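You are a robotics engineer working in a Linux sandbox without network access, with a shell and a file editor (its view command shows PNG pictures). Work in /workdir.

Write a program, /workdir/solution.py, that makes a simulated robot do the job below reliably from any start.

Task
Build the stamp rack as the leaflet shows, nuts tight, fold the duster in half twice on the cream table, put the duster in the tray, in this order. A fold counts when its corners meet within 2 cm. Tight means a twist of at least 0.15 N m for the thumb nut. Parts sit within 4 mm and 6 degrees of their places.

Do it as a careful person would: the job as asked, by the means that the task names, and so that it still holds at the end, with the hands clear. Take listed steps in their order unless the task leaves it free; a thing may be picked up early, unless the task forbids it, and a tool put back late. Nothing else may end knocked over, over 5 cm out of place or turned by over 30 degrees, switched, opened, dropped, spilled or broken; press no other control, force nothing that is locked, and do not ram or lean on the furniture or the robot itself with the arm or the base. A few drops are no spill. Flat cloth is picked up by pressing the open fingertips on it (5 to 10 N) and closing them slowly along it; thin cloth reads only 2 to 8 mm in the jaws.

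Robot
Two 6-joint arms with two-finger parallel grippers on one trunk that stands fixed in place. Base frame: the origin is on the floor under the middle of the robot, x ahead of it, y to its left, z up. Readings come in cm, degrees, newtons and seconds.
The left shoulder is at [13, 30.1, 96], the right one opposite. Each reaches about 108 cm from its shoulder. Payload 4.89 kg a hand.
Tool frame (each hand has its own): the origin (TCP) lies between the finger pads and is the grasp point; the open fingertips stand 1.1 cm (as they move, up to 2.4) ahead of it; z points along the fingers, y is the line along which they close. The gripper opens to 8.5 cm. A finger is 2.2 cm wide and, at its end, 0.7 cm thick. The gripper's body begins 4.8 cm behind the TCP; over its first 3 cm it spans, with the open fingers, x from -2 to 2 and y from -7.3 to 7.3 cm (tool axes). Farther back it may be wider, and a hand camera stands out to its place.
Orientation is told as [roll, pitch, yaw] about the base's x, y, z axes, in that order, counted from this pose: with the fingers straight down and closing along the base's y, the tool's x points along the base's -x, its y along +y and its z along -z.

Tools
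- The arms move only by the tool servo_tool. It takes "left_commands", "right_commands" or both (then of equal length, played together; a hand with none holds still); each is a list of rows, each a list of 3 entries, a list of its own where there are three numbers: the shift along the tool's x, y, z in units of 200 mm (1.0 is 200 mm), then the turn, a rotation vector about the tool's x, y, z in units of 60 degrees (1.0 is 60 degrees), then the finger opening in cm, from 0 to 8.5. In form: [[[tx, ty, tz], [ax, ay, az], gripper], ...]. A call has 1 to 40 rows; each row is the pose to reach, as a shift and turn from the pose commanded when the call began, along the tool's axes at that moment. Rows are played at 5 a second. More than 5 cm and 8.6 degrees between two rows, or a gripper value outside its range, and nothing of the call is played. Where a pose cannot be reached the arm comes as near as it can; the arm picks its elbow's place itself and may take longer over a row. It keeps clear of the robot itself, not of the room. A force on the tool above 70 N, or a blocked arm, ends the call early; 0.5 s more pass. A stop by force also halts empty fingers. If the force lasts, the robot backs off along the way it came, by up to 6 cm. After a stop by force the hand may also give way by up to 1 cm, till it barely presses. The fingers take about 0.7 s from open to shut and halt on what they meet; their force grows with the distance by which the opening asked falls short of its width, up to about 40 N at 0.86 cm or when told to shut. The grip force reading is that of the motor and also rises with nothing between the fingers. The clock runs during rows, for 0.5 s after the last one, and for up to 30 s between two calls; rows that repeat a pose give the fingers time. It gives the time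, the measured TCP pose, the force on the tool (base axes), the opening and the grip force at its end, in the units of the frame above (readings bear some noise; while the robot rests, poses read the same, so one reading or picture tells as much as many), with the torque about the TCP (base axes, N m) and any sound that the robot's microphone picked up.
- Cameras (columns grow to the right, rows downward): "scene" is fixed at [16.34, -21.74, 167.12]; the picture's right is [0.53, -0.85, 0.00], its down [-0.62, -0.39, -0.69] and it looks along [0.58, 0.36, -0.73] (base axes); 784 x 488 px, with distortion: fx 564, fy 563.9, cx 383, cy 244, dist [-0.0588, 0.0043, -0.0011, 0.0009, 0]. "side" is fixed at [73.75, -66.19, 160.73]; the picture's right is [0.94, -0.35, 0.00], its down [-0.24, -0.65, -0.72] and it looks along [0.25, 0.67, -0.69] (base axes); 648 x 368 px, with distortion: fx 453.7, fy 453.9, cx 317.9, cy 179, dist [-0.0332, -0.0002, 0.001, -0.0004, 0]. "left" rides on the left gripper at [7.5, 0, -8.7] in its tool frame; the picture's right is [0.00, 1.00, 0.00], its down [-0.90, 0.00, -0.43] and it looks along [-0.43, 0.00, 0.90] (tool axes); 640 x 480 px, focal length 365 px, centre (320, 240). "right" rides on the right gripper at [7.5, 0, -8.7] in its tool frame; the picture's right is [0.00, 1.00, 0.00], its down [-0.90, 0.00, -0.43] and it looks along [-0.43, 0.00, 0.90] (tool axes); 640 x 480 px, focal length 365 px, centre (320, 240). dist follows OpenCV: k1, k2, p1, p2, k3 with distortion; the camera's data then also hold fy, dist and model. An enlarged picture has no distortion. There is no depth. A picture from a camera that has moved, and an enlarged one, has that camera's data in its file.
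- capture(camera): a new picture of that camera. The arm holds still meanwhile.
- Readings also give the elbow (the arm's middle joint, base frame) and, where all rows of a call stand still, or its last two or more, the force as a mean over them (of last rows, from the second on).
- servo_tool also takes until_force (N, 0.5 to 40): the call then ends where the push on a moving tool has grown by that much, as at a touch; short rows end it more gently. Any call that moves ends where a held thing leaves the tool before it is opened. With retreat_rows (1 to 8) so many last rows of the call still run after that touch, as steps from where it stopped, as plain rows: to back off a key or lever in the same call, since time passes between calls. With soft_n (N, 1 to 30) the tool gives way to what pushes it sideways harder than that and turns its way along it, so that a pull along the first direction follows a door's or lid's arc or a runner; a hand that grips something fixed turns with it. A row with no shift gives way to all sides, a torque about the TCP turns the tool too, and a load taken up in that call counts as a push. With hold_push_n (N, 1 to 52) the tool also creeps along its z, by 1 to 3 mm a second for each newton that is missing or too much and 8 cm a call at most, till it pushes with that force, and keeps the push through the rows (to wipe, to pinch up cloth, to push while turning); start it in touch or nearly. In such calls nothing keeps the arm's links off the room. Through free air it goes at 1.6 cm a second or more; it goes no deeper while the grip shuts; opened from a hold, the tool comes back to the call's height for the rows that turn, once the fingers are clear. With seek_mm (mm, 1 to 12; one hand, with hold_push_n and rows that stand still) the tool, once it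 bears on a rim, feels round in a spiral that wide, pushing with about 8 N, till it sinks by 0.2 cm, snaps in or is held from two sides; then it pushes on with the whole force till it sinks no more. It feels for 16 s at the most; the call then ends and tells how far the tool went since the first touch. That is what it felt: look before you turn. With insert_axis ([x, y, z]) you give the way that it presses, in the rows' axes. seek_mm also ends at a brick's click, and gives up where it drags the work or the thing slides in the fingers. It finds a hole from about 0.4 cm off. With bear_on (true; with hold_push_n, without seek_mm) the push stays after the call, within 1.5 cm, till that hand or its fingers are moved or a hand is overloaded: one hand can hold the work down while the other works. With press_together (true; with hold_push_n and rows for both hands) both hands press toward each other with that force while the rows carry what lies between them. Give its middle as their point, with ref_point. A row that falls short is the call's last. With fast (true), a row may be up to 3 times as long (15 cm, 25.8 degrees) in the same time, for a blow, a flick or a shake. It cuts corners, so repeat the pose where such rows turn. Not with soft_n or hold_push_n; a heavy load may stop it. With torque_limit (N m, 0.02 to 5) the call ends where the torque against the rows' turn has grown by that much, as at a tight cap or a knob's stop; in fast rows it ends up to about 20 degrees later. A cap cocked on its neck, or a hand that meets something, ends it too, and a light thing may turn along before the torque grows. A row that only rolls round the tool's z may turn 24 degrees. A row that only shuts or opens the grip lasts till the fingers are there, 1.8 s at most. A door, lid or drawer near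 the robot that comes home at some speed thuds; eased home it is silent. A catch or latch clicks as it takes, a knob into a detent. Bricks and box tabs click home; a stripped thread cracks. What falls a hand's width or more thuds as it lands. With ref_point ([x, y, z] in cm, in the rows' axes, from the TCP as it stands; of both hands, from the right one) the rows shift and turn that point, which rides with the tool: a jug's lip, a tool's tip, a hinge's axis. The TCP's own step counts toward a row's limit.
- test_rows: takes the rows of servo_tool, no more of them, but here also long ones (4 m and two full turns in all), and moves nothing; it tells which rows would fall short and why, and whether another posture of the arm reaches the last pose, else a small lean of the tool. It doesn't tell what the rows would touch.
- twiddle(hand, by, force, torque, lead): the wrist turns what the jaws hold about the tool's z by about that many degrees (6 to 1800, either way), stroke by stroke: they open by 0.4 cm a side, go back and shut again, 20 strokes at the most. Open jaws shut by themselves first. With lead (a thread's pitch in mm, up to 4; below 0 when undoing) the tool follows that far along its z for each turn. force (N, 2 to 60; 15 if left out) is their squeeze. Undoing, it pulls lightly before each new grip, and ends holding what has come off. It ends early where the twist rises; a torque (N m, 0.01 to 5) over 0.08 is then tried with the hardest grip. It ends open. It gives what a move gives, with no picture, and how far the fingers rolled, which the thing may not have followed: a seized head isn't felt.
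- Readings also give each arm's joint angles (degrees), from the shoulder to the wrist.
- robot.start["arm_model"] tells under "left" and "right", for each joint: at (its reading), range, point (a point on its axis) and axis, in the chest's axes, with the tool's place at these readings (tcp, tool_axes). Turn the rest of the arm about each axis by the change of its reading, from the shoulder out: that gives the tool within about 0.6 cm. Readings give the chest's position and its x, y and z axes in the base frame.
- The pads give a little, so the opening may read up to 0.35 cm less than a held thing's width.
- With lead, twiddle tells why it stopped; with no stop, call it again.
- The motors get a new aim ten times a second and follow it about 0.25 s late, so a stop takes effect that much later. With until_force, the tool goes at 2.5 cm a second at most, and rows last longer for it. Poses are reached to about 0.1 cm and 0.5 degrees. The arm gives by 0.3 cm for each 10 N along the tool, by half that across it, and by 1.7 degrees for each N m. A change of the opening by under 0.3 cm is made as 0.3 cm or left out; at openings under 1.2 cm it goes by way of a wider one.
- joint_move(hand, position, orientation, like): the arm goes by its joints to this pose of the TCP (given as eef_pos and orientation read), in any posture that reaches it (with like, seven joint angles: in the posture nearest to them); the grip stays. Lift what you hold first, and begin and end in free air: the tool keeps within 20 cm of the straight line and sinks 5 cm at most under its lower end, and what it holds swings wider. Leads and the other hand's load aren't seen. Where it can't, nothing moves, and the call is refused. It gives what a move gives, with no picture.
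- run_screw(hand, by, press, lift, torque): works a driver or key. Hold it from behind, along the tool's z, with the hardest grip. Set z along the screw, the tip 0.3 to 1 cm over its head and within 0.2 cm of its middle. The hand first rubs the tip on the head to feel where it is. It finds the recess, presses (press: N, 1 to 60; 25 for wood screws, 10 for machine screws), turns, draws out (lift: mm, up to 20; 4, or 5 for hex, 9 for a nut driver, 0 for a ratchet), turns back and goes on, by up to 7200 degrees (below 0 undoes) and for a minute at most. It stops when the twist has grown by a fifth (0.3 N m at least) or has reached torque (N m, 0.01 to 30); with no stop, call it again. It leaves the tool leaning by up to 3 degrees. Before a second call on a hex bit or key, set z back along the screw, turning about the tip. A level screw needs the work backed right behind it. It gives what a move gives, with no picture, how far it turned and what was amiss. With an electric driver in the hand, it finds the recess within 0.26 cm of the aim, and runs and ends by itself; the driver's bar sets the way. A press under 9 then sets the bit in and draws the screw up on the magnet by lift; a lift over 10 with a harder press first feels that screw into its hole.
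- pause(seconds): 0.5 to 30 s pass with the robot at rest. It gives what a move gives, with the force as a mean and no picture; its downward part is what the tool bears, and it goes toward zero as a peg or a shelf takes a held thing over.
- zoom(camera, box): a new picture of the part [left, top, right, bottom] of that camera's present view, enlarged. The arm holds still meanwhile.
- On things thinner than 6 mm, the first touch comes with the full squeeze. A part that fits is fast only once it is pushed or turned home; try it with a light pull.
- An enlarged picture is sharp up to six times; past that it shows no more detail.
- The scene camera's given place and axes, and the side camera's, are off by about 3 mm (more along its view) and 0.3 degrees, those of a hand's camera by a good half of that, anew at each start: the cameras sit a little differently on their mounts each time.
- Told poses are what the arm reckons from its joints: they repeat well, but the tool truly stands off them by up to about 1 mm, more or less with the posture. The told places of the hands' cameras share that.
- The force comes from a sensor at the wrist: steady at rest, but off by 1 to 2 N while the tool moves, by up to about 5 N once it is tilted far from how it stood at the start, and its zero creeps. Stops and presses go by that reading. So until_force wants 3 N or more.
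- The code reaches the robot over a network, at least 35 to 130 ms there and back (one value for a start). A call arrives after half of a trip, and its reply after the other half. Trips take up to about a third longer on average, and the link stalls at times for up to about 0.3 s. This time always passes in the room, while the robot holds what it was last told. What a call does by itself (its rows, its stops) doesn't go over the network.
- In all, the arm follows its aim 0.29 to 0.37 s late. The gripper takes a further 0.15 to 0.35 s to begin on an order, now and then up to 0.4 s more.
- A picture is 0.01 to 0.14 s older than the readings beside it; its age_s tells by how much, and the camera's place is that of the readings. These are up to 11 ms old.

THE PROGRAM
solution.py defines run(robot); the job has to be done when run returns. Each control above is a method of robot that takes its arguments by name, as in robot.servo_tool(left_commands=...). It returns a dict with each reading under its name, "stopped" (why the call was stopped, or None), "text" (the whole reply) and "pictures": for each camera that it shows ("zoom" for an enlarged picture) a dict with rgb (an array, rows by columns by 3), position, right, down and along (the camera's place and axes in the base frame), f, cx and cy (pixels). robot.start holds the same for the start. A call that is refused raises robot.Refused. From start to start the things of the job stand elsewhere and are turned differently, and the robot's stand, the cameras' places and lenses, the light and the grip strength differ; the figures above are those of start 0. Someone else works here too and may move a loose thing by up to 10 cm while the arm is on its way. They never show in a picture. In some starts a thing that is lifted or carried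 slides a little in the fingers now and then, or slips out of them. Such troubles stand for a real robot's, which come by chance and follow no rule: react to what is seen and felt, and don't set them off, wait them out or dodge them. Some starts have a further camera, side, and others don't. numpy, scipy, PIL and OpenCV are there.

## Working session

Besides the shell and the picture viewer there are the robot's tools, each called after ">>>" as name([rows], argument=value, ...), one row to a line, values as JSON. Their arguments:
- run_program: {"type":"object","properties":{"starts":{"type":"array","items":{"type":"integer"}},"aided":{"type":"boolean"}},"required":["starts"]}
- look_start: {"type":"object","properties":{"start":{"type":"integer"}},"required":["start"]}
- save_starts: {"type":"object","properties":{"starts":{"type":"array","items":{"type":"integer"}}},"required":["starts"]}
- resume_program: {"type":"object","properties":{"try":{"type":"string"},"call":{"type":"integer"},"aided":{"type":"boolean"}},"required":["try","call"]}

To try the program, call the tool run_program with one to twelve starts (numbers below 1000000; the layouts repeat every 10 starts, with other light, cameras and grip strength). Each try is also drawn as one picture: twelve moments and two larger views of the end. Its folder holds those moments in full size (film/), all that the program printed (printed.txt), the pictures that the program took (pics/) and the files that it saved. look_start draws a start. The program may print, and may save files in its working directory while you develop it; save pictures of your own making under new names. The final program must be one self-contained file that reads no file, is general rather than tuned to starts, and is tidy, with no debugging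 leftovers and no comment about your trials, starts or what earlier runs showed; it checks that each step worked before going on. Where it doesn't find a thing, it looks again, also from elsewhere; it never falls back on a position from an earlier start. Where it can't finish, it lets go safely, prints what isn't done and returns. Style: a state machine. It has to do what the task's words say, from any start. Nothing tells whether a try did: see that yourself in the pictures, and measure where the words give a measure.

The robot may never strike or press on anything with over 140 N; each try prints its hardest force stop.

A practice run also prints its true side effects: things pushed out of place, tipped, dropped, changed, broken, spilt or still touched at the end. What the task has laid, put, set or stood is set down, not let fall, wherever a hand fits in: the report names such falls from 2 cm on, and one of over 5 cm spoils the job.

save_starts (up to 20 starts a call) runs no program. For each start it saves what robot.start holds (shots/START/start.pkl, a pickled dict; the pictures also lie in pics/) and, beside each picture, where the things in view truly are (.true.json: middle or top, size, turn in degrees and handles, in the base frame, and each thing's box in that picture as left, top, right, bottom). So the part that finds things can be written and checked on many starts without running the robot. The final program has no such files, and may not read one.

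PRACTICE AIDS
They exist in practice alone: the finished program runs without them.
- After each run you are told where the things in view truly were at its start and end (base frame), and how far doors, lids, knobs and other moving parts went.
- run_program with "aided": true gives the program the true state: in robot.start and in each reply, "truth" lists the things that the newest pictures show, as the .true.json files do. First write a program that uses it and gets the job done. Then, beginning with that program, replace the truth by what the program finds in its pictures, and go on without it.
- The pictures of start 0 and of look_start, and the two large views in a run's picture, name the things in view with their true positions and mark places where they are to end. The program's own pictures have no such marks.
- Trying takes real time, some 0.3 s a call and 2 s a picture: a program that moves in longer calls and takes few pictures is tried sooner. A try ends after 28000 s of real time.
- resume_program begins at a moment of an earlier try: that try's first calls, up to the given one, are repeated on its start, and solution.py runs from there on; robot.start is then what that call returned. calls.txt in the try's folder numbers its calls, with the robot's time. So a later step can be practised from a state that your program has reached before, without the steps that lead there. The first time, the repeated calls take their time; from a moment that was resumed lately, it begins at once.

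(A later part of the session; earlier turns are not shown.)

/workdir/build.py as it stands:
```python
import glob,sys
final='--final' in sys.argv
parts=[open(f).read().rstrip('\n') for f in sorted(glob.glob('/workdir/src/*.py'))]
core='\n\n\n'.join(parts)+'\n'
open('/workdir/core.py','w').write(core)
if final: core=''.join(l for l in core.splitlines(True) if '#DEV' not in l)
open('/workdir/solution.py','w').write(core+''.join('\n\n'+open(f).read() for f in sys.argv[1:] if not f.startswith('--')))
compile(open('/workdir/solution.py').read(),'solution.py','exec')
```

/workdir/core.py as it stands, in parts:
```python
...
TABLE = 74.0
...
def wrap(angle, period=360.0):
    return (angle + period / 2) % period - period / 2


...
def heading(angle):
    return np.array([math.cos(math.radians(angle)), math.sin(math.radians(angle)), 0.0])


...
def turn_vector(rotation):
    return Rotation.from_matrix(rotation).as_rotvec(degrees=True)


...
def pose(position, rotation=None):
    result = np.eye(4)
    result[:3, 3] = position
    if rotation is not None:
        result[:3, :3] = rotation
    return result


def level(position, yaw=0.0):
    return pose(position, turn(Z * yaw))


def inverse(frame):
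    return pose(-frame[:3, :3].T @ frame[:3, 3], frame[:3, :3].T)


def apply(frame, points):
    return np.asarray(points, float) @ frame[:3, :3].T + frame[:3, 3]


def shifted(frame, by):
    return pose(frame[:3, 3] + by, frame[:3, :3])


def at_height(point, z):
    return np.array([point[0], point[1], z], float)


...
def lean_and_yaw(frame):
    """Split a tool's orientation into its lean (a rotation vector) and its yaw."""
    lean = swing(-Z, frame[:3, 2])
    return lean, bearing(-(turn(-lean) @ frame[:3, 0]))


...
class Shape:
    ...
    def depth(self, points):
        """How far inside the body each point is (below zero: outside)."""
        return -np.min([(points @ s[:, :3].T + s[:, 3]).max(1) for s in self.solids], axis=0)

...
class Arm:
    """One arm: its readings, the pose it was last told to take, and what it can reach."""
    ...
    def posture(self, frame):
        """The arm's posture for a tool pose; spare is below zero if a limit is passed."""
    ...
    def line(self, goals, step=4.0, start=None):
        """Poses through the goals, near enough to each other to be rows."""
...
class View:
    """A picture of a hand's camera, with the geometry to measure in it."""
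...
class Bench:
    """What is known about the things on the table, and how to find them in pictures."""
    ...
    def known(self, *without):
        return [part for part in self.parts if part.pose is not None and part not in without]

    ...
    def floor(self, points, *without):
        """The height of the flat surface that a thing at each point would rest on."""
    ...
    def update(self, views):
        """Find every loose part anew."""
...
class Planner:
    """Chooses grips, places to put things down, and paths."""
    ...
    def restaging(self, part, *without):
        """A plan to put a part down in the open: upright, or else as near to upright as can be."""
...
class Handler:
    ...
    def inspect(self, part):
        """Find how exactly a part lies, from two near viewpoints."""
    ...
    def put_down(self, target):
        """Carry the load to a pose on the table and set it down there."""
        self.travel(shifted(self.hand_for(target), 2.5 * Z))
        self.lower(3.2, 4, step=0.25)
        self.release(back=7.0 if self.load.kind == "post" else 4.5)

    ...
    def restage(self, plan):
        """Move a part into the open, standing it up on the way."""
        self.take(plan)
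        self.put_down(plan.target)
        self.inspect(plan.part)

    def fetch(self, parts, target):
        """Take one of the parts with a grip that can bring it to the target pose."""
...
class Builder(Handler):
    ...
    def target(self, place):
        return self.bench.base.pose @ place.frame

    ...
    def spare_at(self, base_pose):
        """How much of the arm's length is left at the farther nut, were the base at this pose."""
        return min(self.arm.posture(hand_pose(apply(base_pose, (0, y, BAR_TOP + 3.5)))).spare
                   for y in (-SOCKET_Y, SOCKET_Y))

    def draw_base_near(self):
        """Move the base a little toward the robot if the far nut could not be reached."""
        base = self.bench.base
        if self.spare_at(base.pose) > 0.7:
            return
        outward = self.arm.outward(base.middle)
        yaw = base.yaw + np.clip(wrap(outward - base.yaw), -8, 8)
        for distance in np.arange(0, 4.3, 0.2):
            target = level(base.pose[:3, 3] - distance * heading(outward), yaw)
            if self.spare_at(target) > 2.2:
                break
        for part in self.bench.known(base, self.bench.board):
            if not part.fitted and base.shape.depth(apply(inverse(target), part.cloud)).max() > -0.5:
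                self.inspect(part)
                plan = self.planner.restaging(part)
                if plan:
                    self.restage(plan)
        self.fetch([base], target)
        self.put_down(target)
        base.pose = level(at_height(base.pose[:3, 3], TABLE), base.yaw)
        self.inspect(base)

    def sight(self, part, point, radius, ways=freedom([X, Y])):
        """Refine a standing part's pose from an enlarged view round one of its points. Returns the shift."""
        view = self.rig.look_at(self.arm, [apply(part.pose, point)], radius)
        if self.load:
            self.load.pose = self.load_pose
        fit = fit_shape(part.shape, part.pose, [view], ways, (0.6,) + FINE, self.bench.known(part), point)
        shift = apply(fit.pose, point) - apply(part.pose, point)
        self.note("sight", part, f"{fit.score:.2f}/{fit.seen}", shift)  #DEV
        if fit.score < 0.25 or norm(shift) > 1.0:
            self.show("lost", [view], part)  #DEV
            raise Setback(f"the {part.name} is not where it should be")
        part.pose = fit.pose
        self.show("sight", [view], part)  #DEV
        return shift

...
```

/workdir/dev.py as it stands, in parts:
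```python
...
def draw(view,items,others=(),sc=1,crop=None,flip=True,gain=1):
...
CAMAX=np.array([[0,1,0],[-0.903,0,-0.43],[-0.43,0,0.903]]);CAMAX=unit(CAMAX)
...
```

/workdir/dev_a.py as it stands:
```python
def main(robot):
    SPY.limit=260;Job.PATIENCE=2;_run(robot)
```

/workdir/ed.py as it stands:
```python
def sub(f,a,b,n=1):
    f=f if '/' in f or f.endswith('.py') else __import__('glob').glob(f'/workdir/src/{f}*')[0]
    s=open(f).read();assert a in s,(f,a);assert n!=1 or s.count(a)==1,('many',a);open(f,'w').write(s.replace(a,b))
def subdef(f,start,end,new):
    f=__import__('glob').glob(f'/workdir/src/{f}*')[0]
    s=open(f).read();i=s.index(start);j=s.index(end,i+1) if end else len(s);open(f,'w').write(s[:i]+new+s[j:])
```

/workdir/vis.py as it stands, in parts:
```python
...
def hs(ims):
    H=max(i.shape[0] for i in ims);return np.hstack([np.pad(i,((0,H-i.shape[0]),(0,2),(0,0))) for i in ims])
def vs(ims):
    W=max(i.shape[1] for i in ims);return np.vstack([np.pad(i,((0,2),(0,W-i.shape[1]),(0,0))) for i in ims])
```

```bash
cd /workdir && python3 - <<'E'
import sys;sys.path.insert(0,'/workdir')
from ed import *
subdef('70','    def draw_base_near','    def sight','''    def site(self):
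        """Where to build: where the base is, or a little nearer if the far nut would be out of reach there."""
        base = self.bench.base
        if self.spare_at(base.pose) > 0.7:
            return base.pose
        outward = self.arm.outward(base.middle)
        yaw = base.yaw + np.clip(wrap(outward - base.yaw), -8, 8)
        for distance in np.arange(0, 4.3, 0.2):
            site = level(base.pose[:3, 3] - distance * heading(outward), yaw)
            if self.spare_at(site) > 2.2:
                break
        return site

    def prepare_site(self):
        """Move away the small parts that the rack would hem in, and bring the base within reach."""
        base, site = self.bench.base, self.site()
        for part in self.bench.known():
            if part.round and base.shape.depth(apply(inverse(site), part.cloud)).max() > -2.8:
                self.inspect(part)
                plan = self.planner.restaging(part)
                if plan:
                    self.restage(plan)
        if site is not base.pose:
            self.fetch([base], site)
            self.put_down(site)
            base.pose = level(at_height(base.pose[:3, 3], TABLE), base.yaw)
            self.inspect(base)

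''')
sub('90','draw_base_near','prepare_site')
sub('70','if part.round and base.shape','if part.round and part.pose[2, 3] < TABLE + 1 + part.tilt and base.shape')
sub('70','''            if part.round and part.pose[2, 3] < TABLE + 1 + part.tilt and base.shape.depth(apply(inverse(site), part.cloud)).max() > -2.8:''','''            on_table = self.bench.floor(part.middle, base, part) == TABLE
            if part.round and on_table and base.shape.depth(apply(inverse(site), part.cloud)).max() > -2.8:''')
E
python3 build.py dev_log.py dev_a.py
```

```text
(no output)
```

>>> run_program(starts=[20,21,24,26], aided=true)

```text
start 20: the program ran to its end; ended at 265 s after 153 calls; force stops 0; side effects: sr nut1 is still touched; picture: runs/010_start20/film.png
truly, at the start (base frame, cm): stamp rack base middle [90.6, 48.0, 75.1], turned -90.0 degrees; small ink pad middle [90.5, 68.0, 74.8], turned -90.0 degrees; rack post middle [81.5, 69.0, 80.0], turned -90.0 degrees; rack post middle [81.5, 51.0, 80.0], turned -90.0 degrees; slotted bar middle [67.5, 60.0, 76.9], turned -90.0 degrees; round stamp middle [80.5, 60.0, 78.5], turned -90.0 degrees; round stamp middle [73.7, 43.9, 76.9], turned -76.0 degrees; round stamp middle [80.5, 64.6, 78.5], turned -90.0 degrees; thumb nut middle [83.6, 73.4, 74.7], turned -115.0 degrees; thumb nut middle [62.2, 51.2, 74.7], turned -169.0 degrees; stamp knob middle [87.6, 62.7, 75.1], turned -34.0 degrees; stamp knob middle [74.0, 60.0, 76.7], turned 90.0 degrees; stamp knob middle [76.1, 52.8, 76.7], turned -120.0 degrees; duster middle [82.4, 24.0, 75.9], its own corners [[76.5, 17.2, 74.1], [73.1, 26.1, 75.0], [86.7, 27.1, 74.1], [90.4, 15.4, 74.1]], 32% lying open; cream table top [98.5, 29.0, 74.0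], turned -90.0 degrees; duster tray top [82.2, -10.0, 74.4], turned -65.0 degrees
truly, at the end (base frame, cm): stamp rack base middle [90.5, 48.3, 75.1], turned -91.0 degrees; small ink pad middle [90.4, 48.4, 76.4], turned -91.0 degrees; rack post middle [90.8, 57.2, 80.2], turned -91.0 degrees; rack post middle [90.3, 39.5, 80.2], turned -95.0 degrees; slotted bar middle [90.4, 48.3, 84.7], turned -92.0 degrees; round stamp middle [80.5, 60.0, 78.5], turned -90.0 degrees; round stamp middle [73.7, 43.9, 76.9], turned -76.0 degrees; round stamp middle [80.5, 64.6, 78.5], turned -90.0 degrees; thumb nut middle [83.6, 73.4, 74.7], turned -115.0 degrees; thumb nut middle [90.4, 39.5, 85.7], turned 148.0 degrees; stamp knob middle [87.6, 62.7, 75.1], turned -34.0 degrees; stamp knob middle [74.0, 60.0, 76.7], turned 90.0 degrees; stamp knob middle [76.1, 52.8, 76.7], turned -120.0 degrees; duster middle [82.4, 24.0, 75.9], its own corners [[76.5, 17.2, 74.1], [73.1, 26.1, 75.0], [86.7, 27.1, 74.1], [90.4, 15.4, 74.1]], 32% lying open; cream table top [98.5, 29.0, 74.0], turned -90.0 degrees; duster tray top [82.2, -10.0, 74.4], turned -65.0 degrees
w 22 (left hand): the torque grew by the amount asked; th
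LIMIT



                                                                                                                                                                                                                                                                                                                                                                                                                                                                                                                                                                                                                                                                                                                                                                                                                                                                                                                                                                                                                                                                                                                                                                                                                                                                                                                                                                                                                                                                                                                                                                                                                                                                                                                                                                                                                                                                                                                                                                                                                                                                                                                                                                                                                                                                                                                                                                                                                                                                                       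         
[153 265s] END real 292 pics 46

start 21: the program ran to its end; ended at 185 s after 128 calls; force stops 0; side effects: none; picture: runs/010_start21/film.png
truly, at the start (base frame, cm): stamp rack base middle [95.4, 47.2, 75.1], turned -90.0 degrees; small ink pad middle [97.6, 65.9, 74.8], turned -70.0 degrees; rack post middle [86.5, 64.0, 80.0], turned -90.0 degrees; rack post middle [86.5, 46.0, 80.0], turned -90.0 degrees; slotted bar middle [72.5, 55.0, 76.9], turned -90.0 degrees; round stamp middle [85.5, 55.0, 78.5], turned -90.0 degrees; round stamp middle [78.8, 63.8, 78.5], turned 44.0 degrees; round stamp middle [85.5, 59.6, 78.5], turned -90.0 degrees; thumb nut middle [74.1, 39.8, 74.7], turned 69.0 degrees; thumb nut middle [85.4, 39.1, 74.7], turned -44.0 degrees; stamp knob middle [97.0, 71.2, 75.1], turned 21.0 degrees; stamp knob middle [79.0, 55.0, 76.7], turned 90.0 degrees; stamp knob middle [65.2, 52.0, 75.1], turned -142.0 degrees; duster middle [83.2, 11.2, 75.8], its own corners [[77.2, 2.0, 74.1], [75.5, 13.2, 75.9], [88.6, 15.6, 74.1], [93.4, 7.1, 74.4]], 29% lying open; cream table top [103.5, 24.0, 74.0], turned -90.0 degrees; duster tray top [81.7, -15.4, 74.4], turned -84.0 degrees
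truly, at the end (base frame, cm): stamp rack base middle [92.9, 47.5, 75.8], turned -90.0 degrees; small ink pad middle [74.6, 27.1, 74.8], turned -90.0 degrees; rack post middle [86.5, 64.0, 80.0], turned -90.0 degrees; rack post middle [86.5, 46.0, 80.0], turned -90.0 degrees; slotted bar middle [72.5, 55.0, 76.9], turned -90.0 degrees; round stamp middle [86.9, 29.5, 76.9], turned -103.0 degrees; round stamp middle [78.8, 63.8, 78.5], turned 44.0 degrees; round stamp middle [79.3, 77.2, 76.9], turned -103.0 degrees; thumb nut middle [74.1, 39.8, 74.7], turned 69.0 degrees; thumb nut middle [85.4, 39.1, 74.7], turned -44.0 degrees; stamp knob middle [97.0, 71.2, 75.1], turned 21.0 degrees; stamp knob middle [79.0, 55.0, 76.7], turned 90.0 degrees; stamp knob middle [65.2, 52.0, 75.1], turned -142.0 degrees; duster middle [83.2, 11.2, 75.8], its own corners [[77.2, 2.0, 74.1], [75.5, 13.2, 75.9], [88.6, 15.6, 74.1], [93.4, 7.1, 74.4]], 29% lying open; cream table top [103.5, 24.0, 74.0], turned -90.0 degrees; duster tray top [81.7, -15.4, 74.4], turned -84.0 degrees
] tilt 0/0 yaw 12.8
place_base: the hand cannot get at the base



                                                                                                                                                                                                                                                                                                                                                                                                                                                                                                                                                                                                                                                                                                                                                                                                                                                                                                                                                                                                                                                                                                                                                                                                                                                                                               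                                                                                                                                                                                                                                                                                                                                                                                                                                                                                                                                                                                                                                                                                                                                                                                                                                                                                                                                                                                                                                                                                                                                                                                                 
[128 185s] END real 184 pics 43

start 24: the program ran to its end; ended at 95 s after 67 calls; force stops 0; side effects: sr die1 is still touched; picture: runs/010_start24/film.png
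truly, at the start (base frame, cm): stamp rack base middle [95.8, 41.4, 75.1], turned -93.0 degrees; small ink pad middle [98.2, 61.9, 74.8], turned -83.0 degrees; rack post middle [86.5, 59.0, 80.0], turned -90.0 degrees; rack post middle [86.5, 41.0, 80.0], turned -90.0 degrees; slotted bar middle [72.5, 50.0, 76.9], turned -90.0 degrees; round stamp middle [85.5, 50.0, 78.5], turned -90.0 degrees; round stamp middle [99.4, 65.4, 76.4], turned 156.0 degrees; round stamp middle [85.5, 54.6, 78.5], turned -90.0 degrees; thumb nut middle [82.4, 41.0, 76.3], turned 107.0 degrees; thumb nut middle [64.9, 44.5, 74.7], turned -92.0 degrees; stamp knob middle [87.4, 36.5, 75.1], turned -120.0 degrees; stamp knob middle [79.0, 50.0, 76.7], turned 90.0 degrees; stamp knob middle [72.8, 29.5, 75.2], turned -137.0 degrees; duster middle [86.4, 9.7, 75.6], its own corners [[81.6, 0.6, 74.1], [77.9, 10.7, 74.1], [91.4, 14.9, 74.1], [97.9, 7.7, 74.4]], 33% lying open; cream table top [103.5, 19.0, 74.0], turned -90.0 degrees; duster tray top [86.6, -19.5, 74.4], turned -107.0 degrees
truly, at the end (base frame, cm): stamp rack base middle [93.6, 41.5, 75.1], turned -90.0 degrees; small ink pad middle [98.2, 61.9, 74.8], turned -83.0 degrees; rack post middle [86.5, 59.0, 80.0], turned -90.0 degrees; rack post middle [86.5, 41.0, 80.0], turned -90.0 degrees; slotted bar middle [72.5, 50.0, 76.9], turned -90.0 degrees; round stamp middle [85.5, 50.0, 78.5], turned -90.0 degrees; round stamp middle [78.7, 68.2, 85.4], turned 112.0 degrees; round stamp middle [85.5, 54.6, 78.5], turned -90.0 degrees; thumb nut middle [82.4, 41.0, 76.3], turned 107.0 degrees; thumb nut middle [64.9, 44.5, 74.7], turned -92.0 degrees; stamp knob middle [81.9, 29.5, 75.1], turned -31.0 degrees; stamp knob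 middle [79.0, 50.0, 76.7], turned 90.0 degrees; stamp knob middle [72.8, 29.5, 75.2], turned -137.0 degrees; duster middle [86.4, 9.7, 75.6], its own corners [[81.6, 0.6, 74.1], [77.9, 10.7, 74.1], [91.4, 14.9, 74.1], [97.9, 7.7, 74.4]], 33% lying open; cream table top [103.5, 19.0, 74.0], turned -90.0 degrees; duster tray top [86.6, -19.5, 74.4], turned -107.0 degrees
: the arm was blocked; the commanded pose is now the measured one)



                                                                                                                                                                                                                                                                                                                                                                                                                                                                                                                                                                                                                                                                                                                                                                                                                                                                                                                                                                                                                                                                                                                                                                                                                                                                                                                                                                                                                                                                                                                                                                                                                                                                                                                                                                                                                                                                                                                                                                                                                                     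                                                                                                                                                                                                                                                                                                                                                                                                                                                           
[67 95s] END real 94 pics 25

start 26: the program ran to its end; ended at 261 s after 147 calls; force stops 0; side effects: none; picture: runs/010_start26/film.png
truly, at the start (base frame, cm): stamp rack base middle [92.4, 40.3, 75.1], turned -77.0 degrees; small ink pad middle [91.9, 64.5, 74.8], turned -65.0 degrees; rack post middle [81.5, 64.0, 80.0], turned -90.0 degrees; rack post middle [81.5, 46.0, 80.0], turned -90.0 degrees; slotted bar middle [67.5, 55.0, 76.9], turned -90.0 degrees; round stamp middle [80.5, 55.0, 78.5], turned -90.0 degrees; round stamp middle [69.5, 72.3, 76.9], turned 36.0 degrees; round stamp middle [80.5, 59.6, 78.5], turned -90.0 degrees; thumb nut middle [75.0, 64.5, 76.3], turned 90.0 degrees; thumb nut middle [77.7, 35.4, 74.7], turned -25.0 degrees; stamp knob middle [76.5, 72.7, 75.1], turned 9.0 degrees; stamp knob middle [74.0, 55.0, 76.7], turned 90.0 degrees; stamp knob middle [90.6, 69.9, 75.2], turned -154.0 degrees; duster middle [83.9, 16.7, 75.8], its own corners [[79.1, 6.0, 74.1], [74.8, 15.0, 74.7], [89.9, 22.7, 74.1], [93.0, 15.7, 74.1]], 31% lying open; cream table top [98.5, 24.0, 74.0], turned -90.0 degrees; duster tray top [78.1, -15.1, 74.4], turned -103.0 degrees
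truly, at the end (base frame, cm): stamp rack base middle [92.3, 40.4, 75.1], turned -77.0 degrees; small ink pad middle [92.2, 40.5, 76.4], turned -77.0 degrees; rack post middle [90.3, 49.0, 80.2], turned -77.0 degrees; rack post middle [94.2, 31.8, 80.2], turned -79.0 degrees; slotted bar middle [92.1, 40.4, 84.7], turned -77.0 degrees; round stamp middle [80.5, 55.0, 78.5], turned -90.0 degrees; round stamp middle [69.5, 72.3, 76.9], turned 36.0 degrees; round stamp middle [80.5, 59.6, 78.5], turned -90.0 degrees; thumb nut middle [75.0, 64.5, 76.3], turned 90.0 degrees; thumb nut middle [94.2, 31.8, 85.7], turned -31.0 degrees; stamp knob middle [76.5, 72.7, 75.1], turned 9.0 degrees; stamp knob middle [74.0, 55.0, 76.7], turned 90.0 degrees; stamp knob middle [90.6, 69.9, 75.2], turned -154.0 degrees; duster middle [83.9, 16.7, 75.8], its own corners [[79.1, 6.0, 74.1], [74.8, 15.0, 74.7], [89.9, 22.7, 74.1], [93.0, 15.7, 74.1]], 31% lying open; cream table top [98.5, 24.0, 74.0], turned -90.0 degrees; duster tray top [78.1, -15.1, 74.4], turned -103.0 degrees
t yaw 15 slant 0 w 2.45 op 4.7 cost 1 [90.34 48.97 85.  ]
LIMIT



                                                                                                                                                                                                                                                                                                                                                                                                                                                                                                                                                                                                                                                                                                                                                                                                                                                                                                                                                                                                                                                                                                                                                                                                                                                                                                 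                                                                                                                                                                                                                                                                                                                                                                                                                                                                                                                                                                                                                                                                                                                                                                                                                                                                                                                                                                                                                                                                                                                                                                                               
[147 261s] END real 291 pics 42
```

```bash
cd /workdir; cut -c1-150 runs/010_start20/printed.txt | grep -v '^ *$' | head -100
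```

```text
[17 14s] #0 survey board:[74.6 59.9 75.3]/0 base:[90.7 47.9 75.1]/0 bar:[67.5 59.9 76.9]/0 post:[81.5 51.  80. ]/0 post:[81.5 68.9 80. ]/0 pad:[90.6 6
[17 14s] take pad yaw 90 slant 0 w 4.6 op 6.8 cost 6 [90.73 47.9  75.75]
[19 23s] confirm pad 0.83/78 [0.11 0.11 0.  ]
[19 23s] #1 hover pad [90.66 68.02 74.83] err [0.16 0.02 0.03] tilt 0/0 yaw 0.1
[22 29s] grip pad 4.58 [-0.   -0.02  0.02] [-0.6  0.3  0.8]
[23 29s] hold pad 0.79/59 [ 0.01 -0.13  0.  ]
[26 33s] watch pad 0.92/60 [ 0.04 -0.02 -0.07] [0.   0.36 0.  ]
[26 33s] #2 held pad [90.78 47.94 81.09] err [ 0.18 -0.06 -0.01] tilt 0/0 yaw -0.1
[27 33s] sight base 0.57/48 [0.11 0.11 0.  ]
[27 33s] #3 sight base [90.85 48.01 75.1 ] err [0.25 0.01 0.  ] tilt 0/0 yaw -0.3
[32 43s] corner pad rim -0.13 h 0.03 [-0.2 -1.3  1.7] 0.00
[37 48s] confirm pad 0.92/63 [0.02 0.01 0.  ]
[37 48s] #4 fitted pad [90.72 48.18 76.42] err [ 0.22 -0.02  0.02] tilt 0/0 yaw -0.2
[37 48s] take post yaw 0 slant 0 w 1.6 op 3.8 cost 1 [90.81 39.21 74.6 ]
[39 53s] confirm post 0.60/100 [-0.06  0.02  0.  ]
[39 53s] #5 hover post [81.47 50.98 80.  ] err [-0.03 -0.02  0.  ] tilt 0/0 yaw 0.5
[42 59s] grip post 1.61 [ 0.03 -0.04  0.  ] [-0.2  0.3  1.1]
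[43 59s] hold post 0.44/69 [ 0.06  0.04 -0.  ]
[46 63s] watch post 0.66/69 [ 0.14 -0.04  0.11] [-0.    1.74  0.  ]
[46 63s] #6 held post [90.76 39.16 85.69] err [-0.04 -0.04 -0.11] tilt 2/0 yaw -0.3
[47 63s] sight base 0.67/18 [-0.28  0.02  0.  ]
[47 63s] #7 sight base [90.57 48.03 75.1 ] err [-0.03 -0.07  0.  ] tilt 0/0 yaw -0.3
[52 74s] corner post rim -0.28 h -0.12 [-1.1  0.6  9.7] 0.44
[57 81s] confirm post 0.85/97 [ 0.18 -0.03  0.  ]
[57 81s] #8 fitted post [90.42 39.38 80.2 ] err [-0.08 -0.02 -0.  ] tilt 0/0 yaw 1.7
[57 81s] take post yaw 0 slant 0 w 1.6 op 3.8 cost 2 [90.61 56.83 74.6 ]
[59 84s] confirm post 0.71/99 [-0.06  0.06  0.  ]
[59 84s] #9 hover post [81.43 68.99 80.  ] err [-0.07 -0.01  0.  ] tilt 0/0 yaw 1.5
[62 91s] grip post 1.61 [-0.08  0.04 -0.02] [0.1 0.4 0.3]
[63 91s] hold post 0.44/66 [ 0.02 -0.01  0.  ]
[66 95s] watch post 0.63/66 [0.29 0.03 0.17] [ 0.    2.72 -0.  ]
[66 95s] #10 held post [90.52 56.81 85.57] err [-0.18  0.01 -0.13] tilt 3/0 yaw -0.3
[67 95s] sight base 0.68/19 [-0.03  0.07  0.  ]
[67 95s] #11 sight base [90.54 48.11 75.1 ] err [ 0.04 -0.09  0.  ] tilt 0/0 yaw 0.7
[72 107s] corner post rim -0.36 h -0.16 [-1.6 -0.5  8.2] 0.34
[77 113s] confirm post 0.83/99 [ 0.34 -0.07  0.  ]
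[77 113s] #12 fitted post [90.61 57.01 80.2 ] err [ 0.01 -0.09 -0.  ] tilt 0/0 yaw 1.6
[77 113s] take bar yaw 90 slant 0 w 4.0 op 6.2 cost 5 [90.54 48.11 84.4 ]
[79 119s] confirm bar 0.74/113 [0.16 0.14 0.  ]
[79 119s] #13 hover bar [67.66 60.02 76.9 ] err [ 0.16  0.02 -0.  ] tilt 0/0 yaw 0.0
[82 124s] grip bar 3.99 [-0.02 -0.03  0.01] [-0.2  0.1  0.4]
[83 124s] hold bar 0.67/75 [ 0.03 -0.17 -0.  ]
[86 128s] watch bar 0.83/75 [-0.03  0.06 -0.06] [-0.   -0.04  0.  ]
[86 128s] #14 held bar [90.41 48.08 90.  ] err [ 0.21 -0.02 -0.  ] tilt 0/0 yaw -0.1
[88 130s] sight post 0.76/74 [0.19 0.09 0.  ]
[88 130s] #15 sight post [90.6  39.47 80.2 ] err [ 0.1  -0.03 -0.  ] tilt 0/0 yaw 1.7
[90 132s] sight post 0.78/75 [0.18 0.07 0.  ]
[90 132s] #16 sight post [90.79 57.07 80.2 ] err [ 0.19 -0.03 -0.  ] tilt 0/0 yaw 1.6
[90 132s] studs bar 17.61
[92 134s] watch bar 0.84/76 [0.   0.02 0.  ] [-0.    0.03 -0.  ]
[92 134s] #17 held bar [90.52 48.29 87.65] err [ 0.22 -0.01  0.05] tilt 0/0 yaw 0.4
[98 144s] peck bar [0. 0. 0.] -0.01/1.40 [-0.03  0.01]
[102 148s] confirm bar 0.89/112 [-0.02 -0.    0.  ]
[102 148s] #18 fitted bar [90.47 48.28 84.7 ] err [ 0.17 -0.02  0.  ] tilt 0/0 yaw 0.3
[106 154s] #19 inspect nut [62.19 51.12 74.7 ] err [-0.01 -0.08  0.  ] tilt 0/0
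[106 154s] take nut yaw 0 slant 0 w 2.45 op 4.7 cost 1 [90.5  39.31 85.  ]
[108 156s] confirm nut 0.02/42 [-0.15 -0.03  0.  ]
[108 156s] #20 gone nut [62.19 51.12 74.7 ] err [ 1.19 -2.88  0.  ] tilt 0/0
assemble: the nut is no longer where it was
[117 166s] #21 survey board:[74.6 59.9 75.3]/0 base:[90.5 48.1 75.1]/0 red stamp:[80.5 59.9 78.5]/0 blue stamp:[73.7 43.8 76.9]/0 green stamp:[80.5 64
[121 171s] #22 inspect nut [61.05 53.93 74.7 ] err [ 0.05 -0.07  0.  ] tilt 0/0
[121 171s] take nut yaw 30 slant 0 w 2.45 op 4.7 cost 0 [90.5  39.31 85.  ]
[123 173s] confirm nut 0.65/42 [0.03 0.02 0.  ]
[123 173s] #23 hover nut [61.09 53.95 74.7 ] err [ 0.09 -0.05  0.  ] tilt 0/0
[126 179s] grip nut 2.45 [ 0.01 -0.05 -0.02] [-0.3  0.4  1.2]
[127 179s] hold nut 0.77/23 [ 0.01 -0.02  0.  ]
[130 184s] watch nut 0.54/22 [0.03 0.01 0.04] [-0.    0.17 -0.  ]
[130 184s] #24 held nut [90.47 39.37 90.45] err [-0.03 -0.03  0.05] tilt 0/0
[131 184s] sight post 0.55/17 [-0.18 -0.05  0.  ]
[131 184s] #25 sight post [90.42 39.42 80.2 ] err [-0.08 -0.08 -0.  ] tilt 0/0 yaw 1.7
[137 193s] peck nut [0. 0. 0.] 0.60/0.81 [0.01 0.01]
[138 195s] stroke nut 148 [90.46 39.44 88.27] [ 0.9 -1.1  0.6] 0.03 False
[140 204s] stroke nut 458 [90.43 39.45 88.17] [-0.4 -0.2  1. ] 0.03 False
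[142 213s] stroke nut 768 [90.45 39.47 88.11] [-0.4  0.   0.8] 0.03 False
[144 222s] stroke nut 1078 [90.43 39.47 87.99] [-0.5  0.1  0.1] 0.03 False
[146 231s] stroke nut 1388 [90.41 39.48 87.92] [-1.5 -0.6  1.7] 0.02 False
[148 240s] stroke nut 1698 [90.43 39.46 87.81] [-0.7 -0.5  0.2] 0.01 False
[150 249s] stroke nut 2008 [90.41 39.44 87.73] [-0.6 -0.1  0.2] 0.04 False
[152 257s] stroke nut 2175 [90.43 39.48 87.67] [0.4 0.3 0.4] -0.11 True
[153 265s] tight nut 2175 [90.44 39.44 87.62] -26.18 stopped in row 22 (left hand): the torque grew by the amount asked; th
LIMIT
[153 265s] END real 292 pics 46
```

```bash
cd /workdir && cut -c1-170 runs/010_start21/printed.txt | grep -v '^ *$' | head -26; echo; cut -c1-200 runs/010_start24/printed.txt | grep -v '^ *$' | tail -16
```

```text
[17 13s] #0 survey board:[79.4 55.  75.3]/0 base:[95.2 47.1 75.1]/0 bar:[72.4 55.  76.9]/0 post:[86.5 63.9 80. ]/0 post:[86.4 46.  80. ]/0 pad:[97.5 65.9 74.8]/0 red stam
[17 13s] take base yaw 90 slant 0 w 7.0 op 8.5 cost 19 [93.62 46.99 74.  ]
[19 23s] confirm base 0.90/64 [ 0.3  -0.01  0.  ]
[19 23s] #1 hover base [95.53 47.07 75.1 ] err [ 0.13 -0.13  0.  ] tilt 0/0 yaw 0.1
[23 29s] grip base 6.99 [-0.06 -0.    0.07] [-1.6  0.2  0.6]
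[24 29s] hold base 0.81/33 [ 0.02 -0.13  0.  ]
[33 42s] #2 inspect base [93.19 46.94 75.19] err [ 0.09 -0.06 -0.61] tilt 7/12 yaw 1.6
[33 42s] take pad yaw 90 slant 10 w 4.6 op 6.8 cost 60 [93.25 46.93 75.84]
[35 47s] confirm pad 0.92/68 [ 0.27 -0.07  0.  ]
[35 47s] #3 hover pad [97.8  65.8  74.83] err [ 0.2  -0.1   0.03] tilt 0/0 yaw -0.4
[38 52s] grip pad 4.68 [-0.01 -0.02 -0.01] [ 0.1 -0.3  0. ]
[39 52s] hold pad 0.80/60 [-0.07 -0.08  0.14]
[42 56s] watch pad 0.88/62 [ 0.02 -0.01  0.02] [ 0.   -0.13 -0.  ]
[42 56s] #4 held pad [93.37 46.9  81.12] err [ 0.17 -0.1   0.02] tilt 7/10 yaw 0.6
[43 56s] sight base 0.51/27 [0.12 0.17 0.  ]
[43 56s] #5 sight base [93.31 47.11 75.19] err [ 0.21  0.11 -0.61] tilt 7/12 yaw 0.4
[47 64s] corner pad rim 0.24 h 0.65 [ 1.8 -0.1  1.3] 6.84
[54 74s] corner pad rim 0.28 h 0.67 [0.8 0.5 1.7] 6.95
[59 83s] corner pad rim 0.43 h 0.70 [ 1.1 -0.9  1. ] 6.57
assemble: the pad does not go into the base
[73 106s] #6 survey board:[79.4 55.  75.3]/0 base:[93.3 47.1 75.2]/7 bar:[72.4 55.  76.9]/0 post:[86.5 63.9 80. ]/0 post:[86.4 46.  80. ]/0 pad:[74.5 26.9 75.2]/7 red sta
[77 112s] #7 inspect base [92.77 47.44 75.71] err [-0.13 -0.06 -0.09] tilt 13/13 yaw -0.1
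place_base: the hand cannot get at the base
[86 122s] #8 survey board:[79.4 55.  75.3]/0 base:[92.8 47.4 75.7]/13 bar:[72.4 55.  76.9]/0 post:[86.5 63.9 80. ]/0 post:[86.4 46.  80. ]/0 pad:[74.5 26.9 75.2]/7 red st
[90 127s] #9 inspect base [92.79 47.42 75.69] err [-0.11 -0.08 -0.11] tilt 13/13 yaw -0.2
[94 133s] #10 inspect green stamp [85.4  59.58 78.5 ] err [-0.1  -0.02  0.  ] tilt 0/0 yaw -1.2

[41 58s] grip base 6.99 [0.02 0.02 0.02] [-0.2  0.1  3. ]
[42 58s] hold base 0.74/29 [-0.06 -0.11  0.  ]
[51 72s] #5 inspect base [93.6  41.42 75.1 ] err [-0.   -0.08  0.  ] tilt 0/0 yaw -0.3
[55 78s] #6 inspect blue stamp [99.42 65.31 76.38] err [ 0.02 -0.09 -0.02] tilt 70/69 yaw 28.9
[55 78s] take blue stamp yaw 195 slant 65 w 2.2 op 3.6 cost 45 [71.96 69.44 74.  ]
[57 82s] confirm blue stamp 0.63/131 [ 0.26 -0.05  0.  ]
[57 82s] #7 hover blue stamp [99.66 65.25 76.38] err [ 0.26 -0.15 -0.02] tilt 70/69 yaw 28.4
[60 86s] grip blue stamp 2.17 [ 0.01 -0.02 -0.07] [ 0.7 -0.2  1. ]
[61 86s] hold blue stamp 0.52/72 [-0.02 -0.17  0.  ]
  [63] !! stopped in row 10 (left hand): the arm was blocked (forearm on something outside); the commanded pose is now the measured one
assemble: the hand stopped on its way (stopped in row 10 (left hand): the arm was blocked (forearm on something outside); the commanded pose is now the measured one)
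  [65] !! stopped in row 3 (left hand): the arm was blocked (forearm on something outside); the commanded pose is now the measured one
regroup: the hand stopped on its way (stopped in row 3 (left hand): the arm was blocked (forearm on something outside); the commanded pose is now the measured one)
  [67] !! stopped in row 3 (left hand): the arm was blocked; the commanded pose is now the measured one
regroup: the hand stopped on its way (stopped in row 3 (left hand): the arm was blocked; the commanded pose is now the measured one)
[67 95s] END real 94 pics 25
```

```bash
cd /workdir && ls runs/010_start24/film | head -20; python3 -c "
from PIL import Image
im=Image.open('runs/010_start24/film.png');print(im.size)"
```

```text
00_0s.png
01_6s.png
02_20s.png
03_26s.png
04_37s.png
05_43s.png
06_54s.png
07_61s.png
08_72s.png
09_78s.png
10_90s.png
11_95s.png
(1280, 1000)
```

View /workdir/runs/010_start24/film.png

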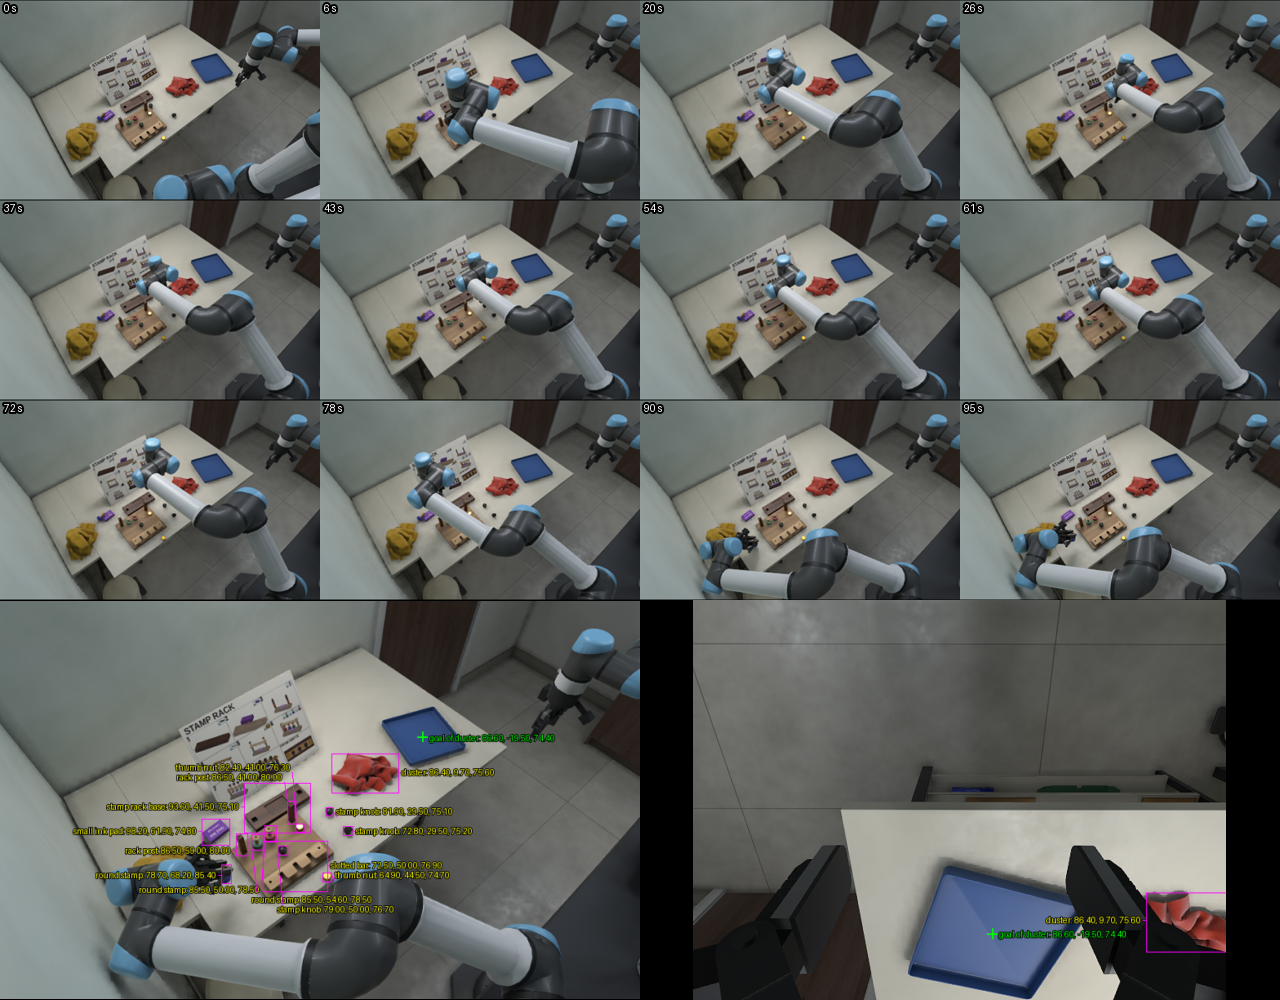

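```bash
cd /workdir && cat >> dev.py <<'E'
def unpack(d):
    v=View.__new__(View);v.__dict__.update({k:x for k,x in d.items() if k!='jpg'});v.rgb=cv2.imdecode(np.frombuffer(d['jpg'],np.uint8),1);v.maps={};return v
def load(run):
    return pickle.load(open(glob.glob(f'/workdir/runs/{run}/log.pkl')[0],'rb'))
def bench_at(e):
    b=Bench();b.heaps=e['heaps']
    for p,f,k in zip(b.parts,e['poses'],e['fitted']): p.pose=None if f is None else f.copy();p.fitted=k
    return b,[unpack(v) for v in e['views']],(None if e['part'] is None else b.parts[e['part']])
ST0=pickle.load(open('/workdir/shots/0/start.pkl','rb'));LEFT=Arm('left',ST0);RIGHT=Arm('right',ST0)
def sheet(items,cols=4,sc=.6,out='/workdir/tmp/a.png'):
    ims=[]
    for run,ns in items:
        L=load(run)
        for n in ns:
            b,views,part=bench_at(L[n])
            for v in views:
                im=draw(v,[(p.shape,p.pose) for p in ([part] if part else b.known())],b.known(),sc=1.01)
                im=cv2.resize(im,None,fx=sc,fy=sc,interpolation=cv2.INTER_AREA);cv2.putText(im,f"{run[-3:]} #{n} {L[n]['label']}",(2,12),0,.45,(0,0,255));ims.append(im)
    cv2.imwrite(out,vs([hs(ims[i:i+cols]) for i in range(0,len(ims),cols)]))
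E
cat > sh.py <<'E'
import sys;sys.path.insert(0,'/workdir')
from dev import *
a=sys.argv[1:];kw={}
if a[0].startswith('-'): kw=dict(cols=int(a[0][1:]),sc=min(1,2.4/int(a[0][1:])));a=a[1:]
sheet([(x.split(':')[0].replace('_','_start'),map(int,x.split(':')[1].split(','))) for x in a],**kw)
E
cat > tmp/t8.py <<'E'
from dev import *
b,v,p=bench_at(load('010_start24')[6]);pl=Planner(b,LEFT);plan=pl.restaging(p);g=plan.target@plan.grasp.held
s=shifted(p.pose@plan.grasp.frame,Z*10)
for f in LEFT.line([shifted(g,Z*10)],3,s)[::2]: print(apply(f@inverse(plan.grasp.held),p.shape.middle),f[:3,2],LEFT.posture(f).joints[:,1].max().round(1))
E
python3 tmp/t8.py 2>&1 | tail -9; export PYTHONPATH=$PYTHONPATH:/workdir; python3 tmp/t8.py; python3 sh.py 010_21:1,2 010_20:10 ; sed -n 24,33p runs/010_start21/calls.txt
```

```text
[96.7  65.78 86.23] [ 0.2  -0.01 -0.98] 72.6
[91.23 66.65 86.05] [ 0.16 -0.26 -0.95] 78.6
[85.74 67.45 86.05] [ 0.11 -0.49 -0.87] 84.3
[80.23 68.22 86.25] [ 0.06 -0.69 -0.72] 90.0
[74.71 69.02 86.64] [ 0.02 -0.85 -0.53] 95.5
[96.7  65.78 86.23] [ 0.2  -0.01 -0.98] 72.6
[91.23 66.65 86.05] [ 0.16 -0.26 -0.95] 78.6
[85.74 67.45 86.05] [ 0.11 -0.49 -0.87] 84.3
[80.23 68.22 86.25] [ 0.06 -0.69 -0.72] 90.0
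[74.71 69.02 86.64] [ 0.02 -0.85 -0.53] 95.5
24 29.3 s zoom
25 30.5 s servo_tool
26 31.6 s servo_tool
27 33.0 s servo_tool
28 34.4 s servo_tool
29 35.9 s servo_tool
30 39.8 s servo_tool
31 39.9 s zoom
32 41.6 s servo_tool
33 41.8 s zoom
```

View /workdir/tmp/a.png

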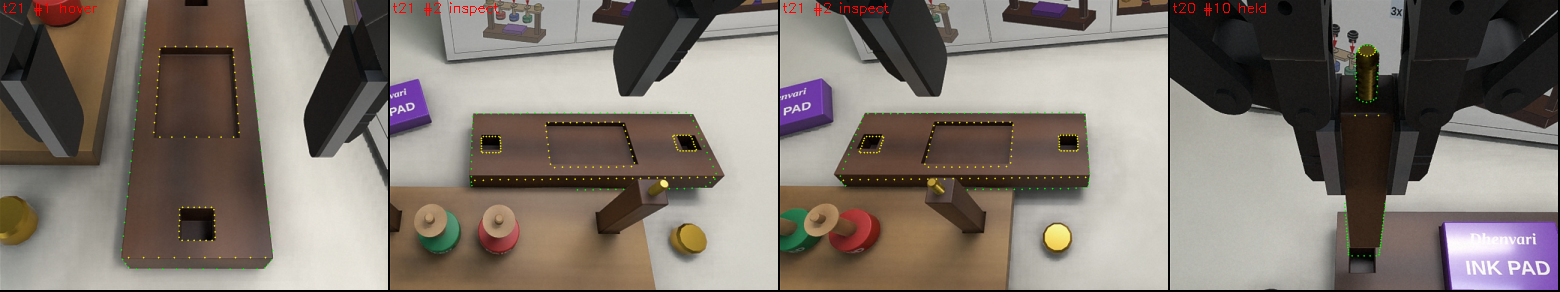

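```bash
cd /workdir && cat > tmp/t8.py <<'E'
from dev import *
for run,ns in(('010_start20',(0,1,3,5,13,15,19,25)),('010_start24',(0,4,7))):
  L=load(run)
  for n in ns:
    v=unpack(L[n]['views'][0]);print(n,v.tool[:3,3].round(0),round(lean_and_yaw(v.tool)[1]),apply(inverse(v.tool),v.eye),turn_vector((v.axes@v.tool[:3,:3]).T@CAMAX))
E
export PYTHONPATH=$PYTHONPATH:/workdir; python3 tmp/t8.py;  cut -c1-150 runs/010_start26/printed.txt | grep -E "corner|peck|hold|watch|tight|:" | grep -v survey
```

```text
0 [ 68.  56. 104.] 0 [ 7.5   0.14 -8.61] [ 0.   -0.05 -0.07]
1 [91. 68. 82.] 90 [ 7.39  0.04 -8.68] [-0.01 -0.01 -0.01]
3 [91. 48. 83.] 90 [ 7.4   0.03 -8.62] [ 0.05 -0.03 -0.1 ]
5 [82. 51. 90.] 2 [ 7.45  0.14 -8.62] [-0.03  0.02 -0.08]
13 [67. 62. 83.] 90 [ 7.43  0.01 -8.63] [ 0.   -0.04 -0.08]
15 [86. 43. 92.] 90 [ 7.42  0.07 -8.6 ] [ 0.03 -0.04 -0.09]
19 [62. 59. 94.] 0 [ 7.45  0.15 -8.6 ] [-0.01  0.05 -0.08]
25 [90. 39. 92.] 0 [ 7.44  0.18 -8.6 ] [-0.03 -0.04 -0.02]
0 [ 68.  56. 104.] 0 [ 7.41 -0.15 -9.07] [-0.04  0.09  0.04]
4 [95. 34. 82.] 87 [ 7.55 -0.26 -9.07] [-0.04 -0.01 -0.01]
7 [98. 63. 84.] 101 [ 7.56 -0.28 -9.04] [-0.15 -0.03  0.01]
[23 27s] hold pad 0.76/60 [-0.01 -0.07  0.  ]
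[26 31s] watch pad 0.92/60 [ 0.04 -0.04 -0.06] [-0.   -0.15  0.  ]
[33 42s] corner pad rim -0.17 h -0.01 [-0.3 -0.6  1.9] 0.14
[44 58s] hold post 0.45/69 [-0.04 -0.01 -0.  ]
[47 62s] watch post 0.66/64 [ 0.29 -0.03  0.14] [-0.    2.79 -0.  ]
[54 74s] corner post rim -0.34 h -0.14 [-0.9 -0.7  9.3] 0.32
[65 91s] hold post 0.44/67 [-0.03  0.    0.  ]
[68 95s] watch post 0.61/69 [ 0.3  -0.    0.14] [0. 3. 0.]
[74 107s] corner post rim -0.32 h -0.13 [ 0.5 -1.2  2.2] 0.43
[85 124s] hold bar 0.69/71 [-0.   -0.09  0.  ]
[88 128s] watch bar 0.78/72 [ 0.04 -0.03  0.01] [-0.   -0.04  0.  ]
[94 134s] watch bar 0.79/72 [ 0.02 -0.01  0.02] [-0.   -0.05  0.  ]
[96 139s] peck bar [0. 0. 0.] 0.02/1.40 [0.05 0.01]
[110 157s] hold nut 0.77/24 [-0.05 -0.01 -0.  ]
[113 161s] watch nut 0.56/24 [-0.01  0.01 -0.01] [-0.    0.27 -0.  ]
[123 173s] peck nut [0. 0. 0.] 0.61/0.82 [-0. -0.]
[139 250s] tight nut 2166 [94.17 31.8  87.41] -18.34 stopped in row 39 (left hand): the torque grew by the amount asked; th
```

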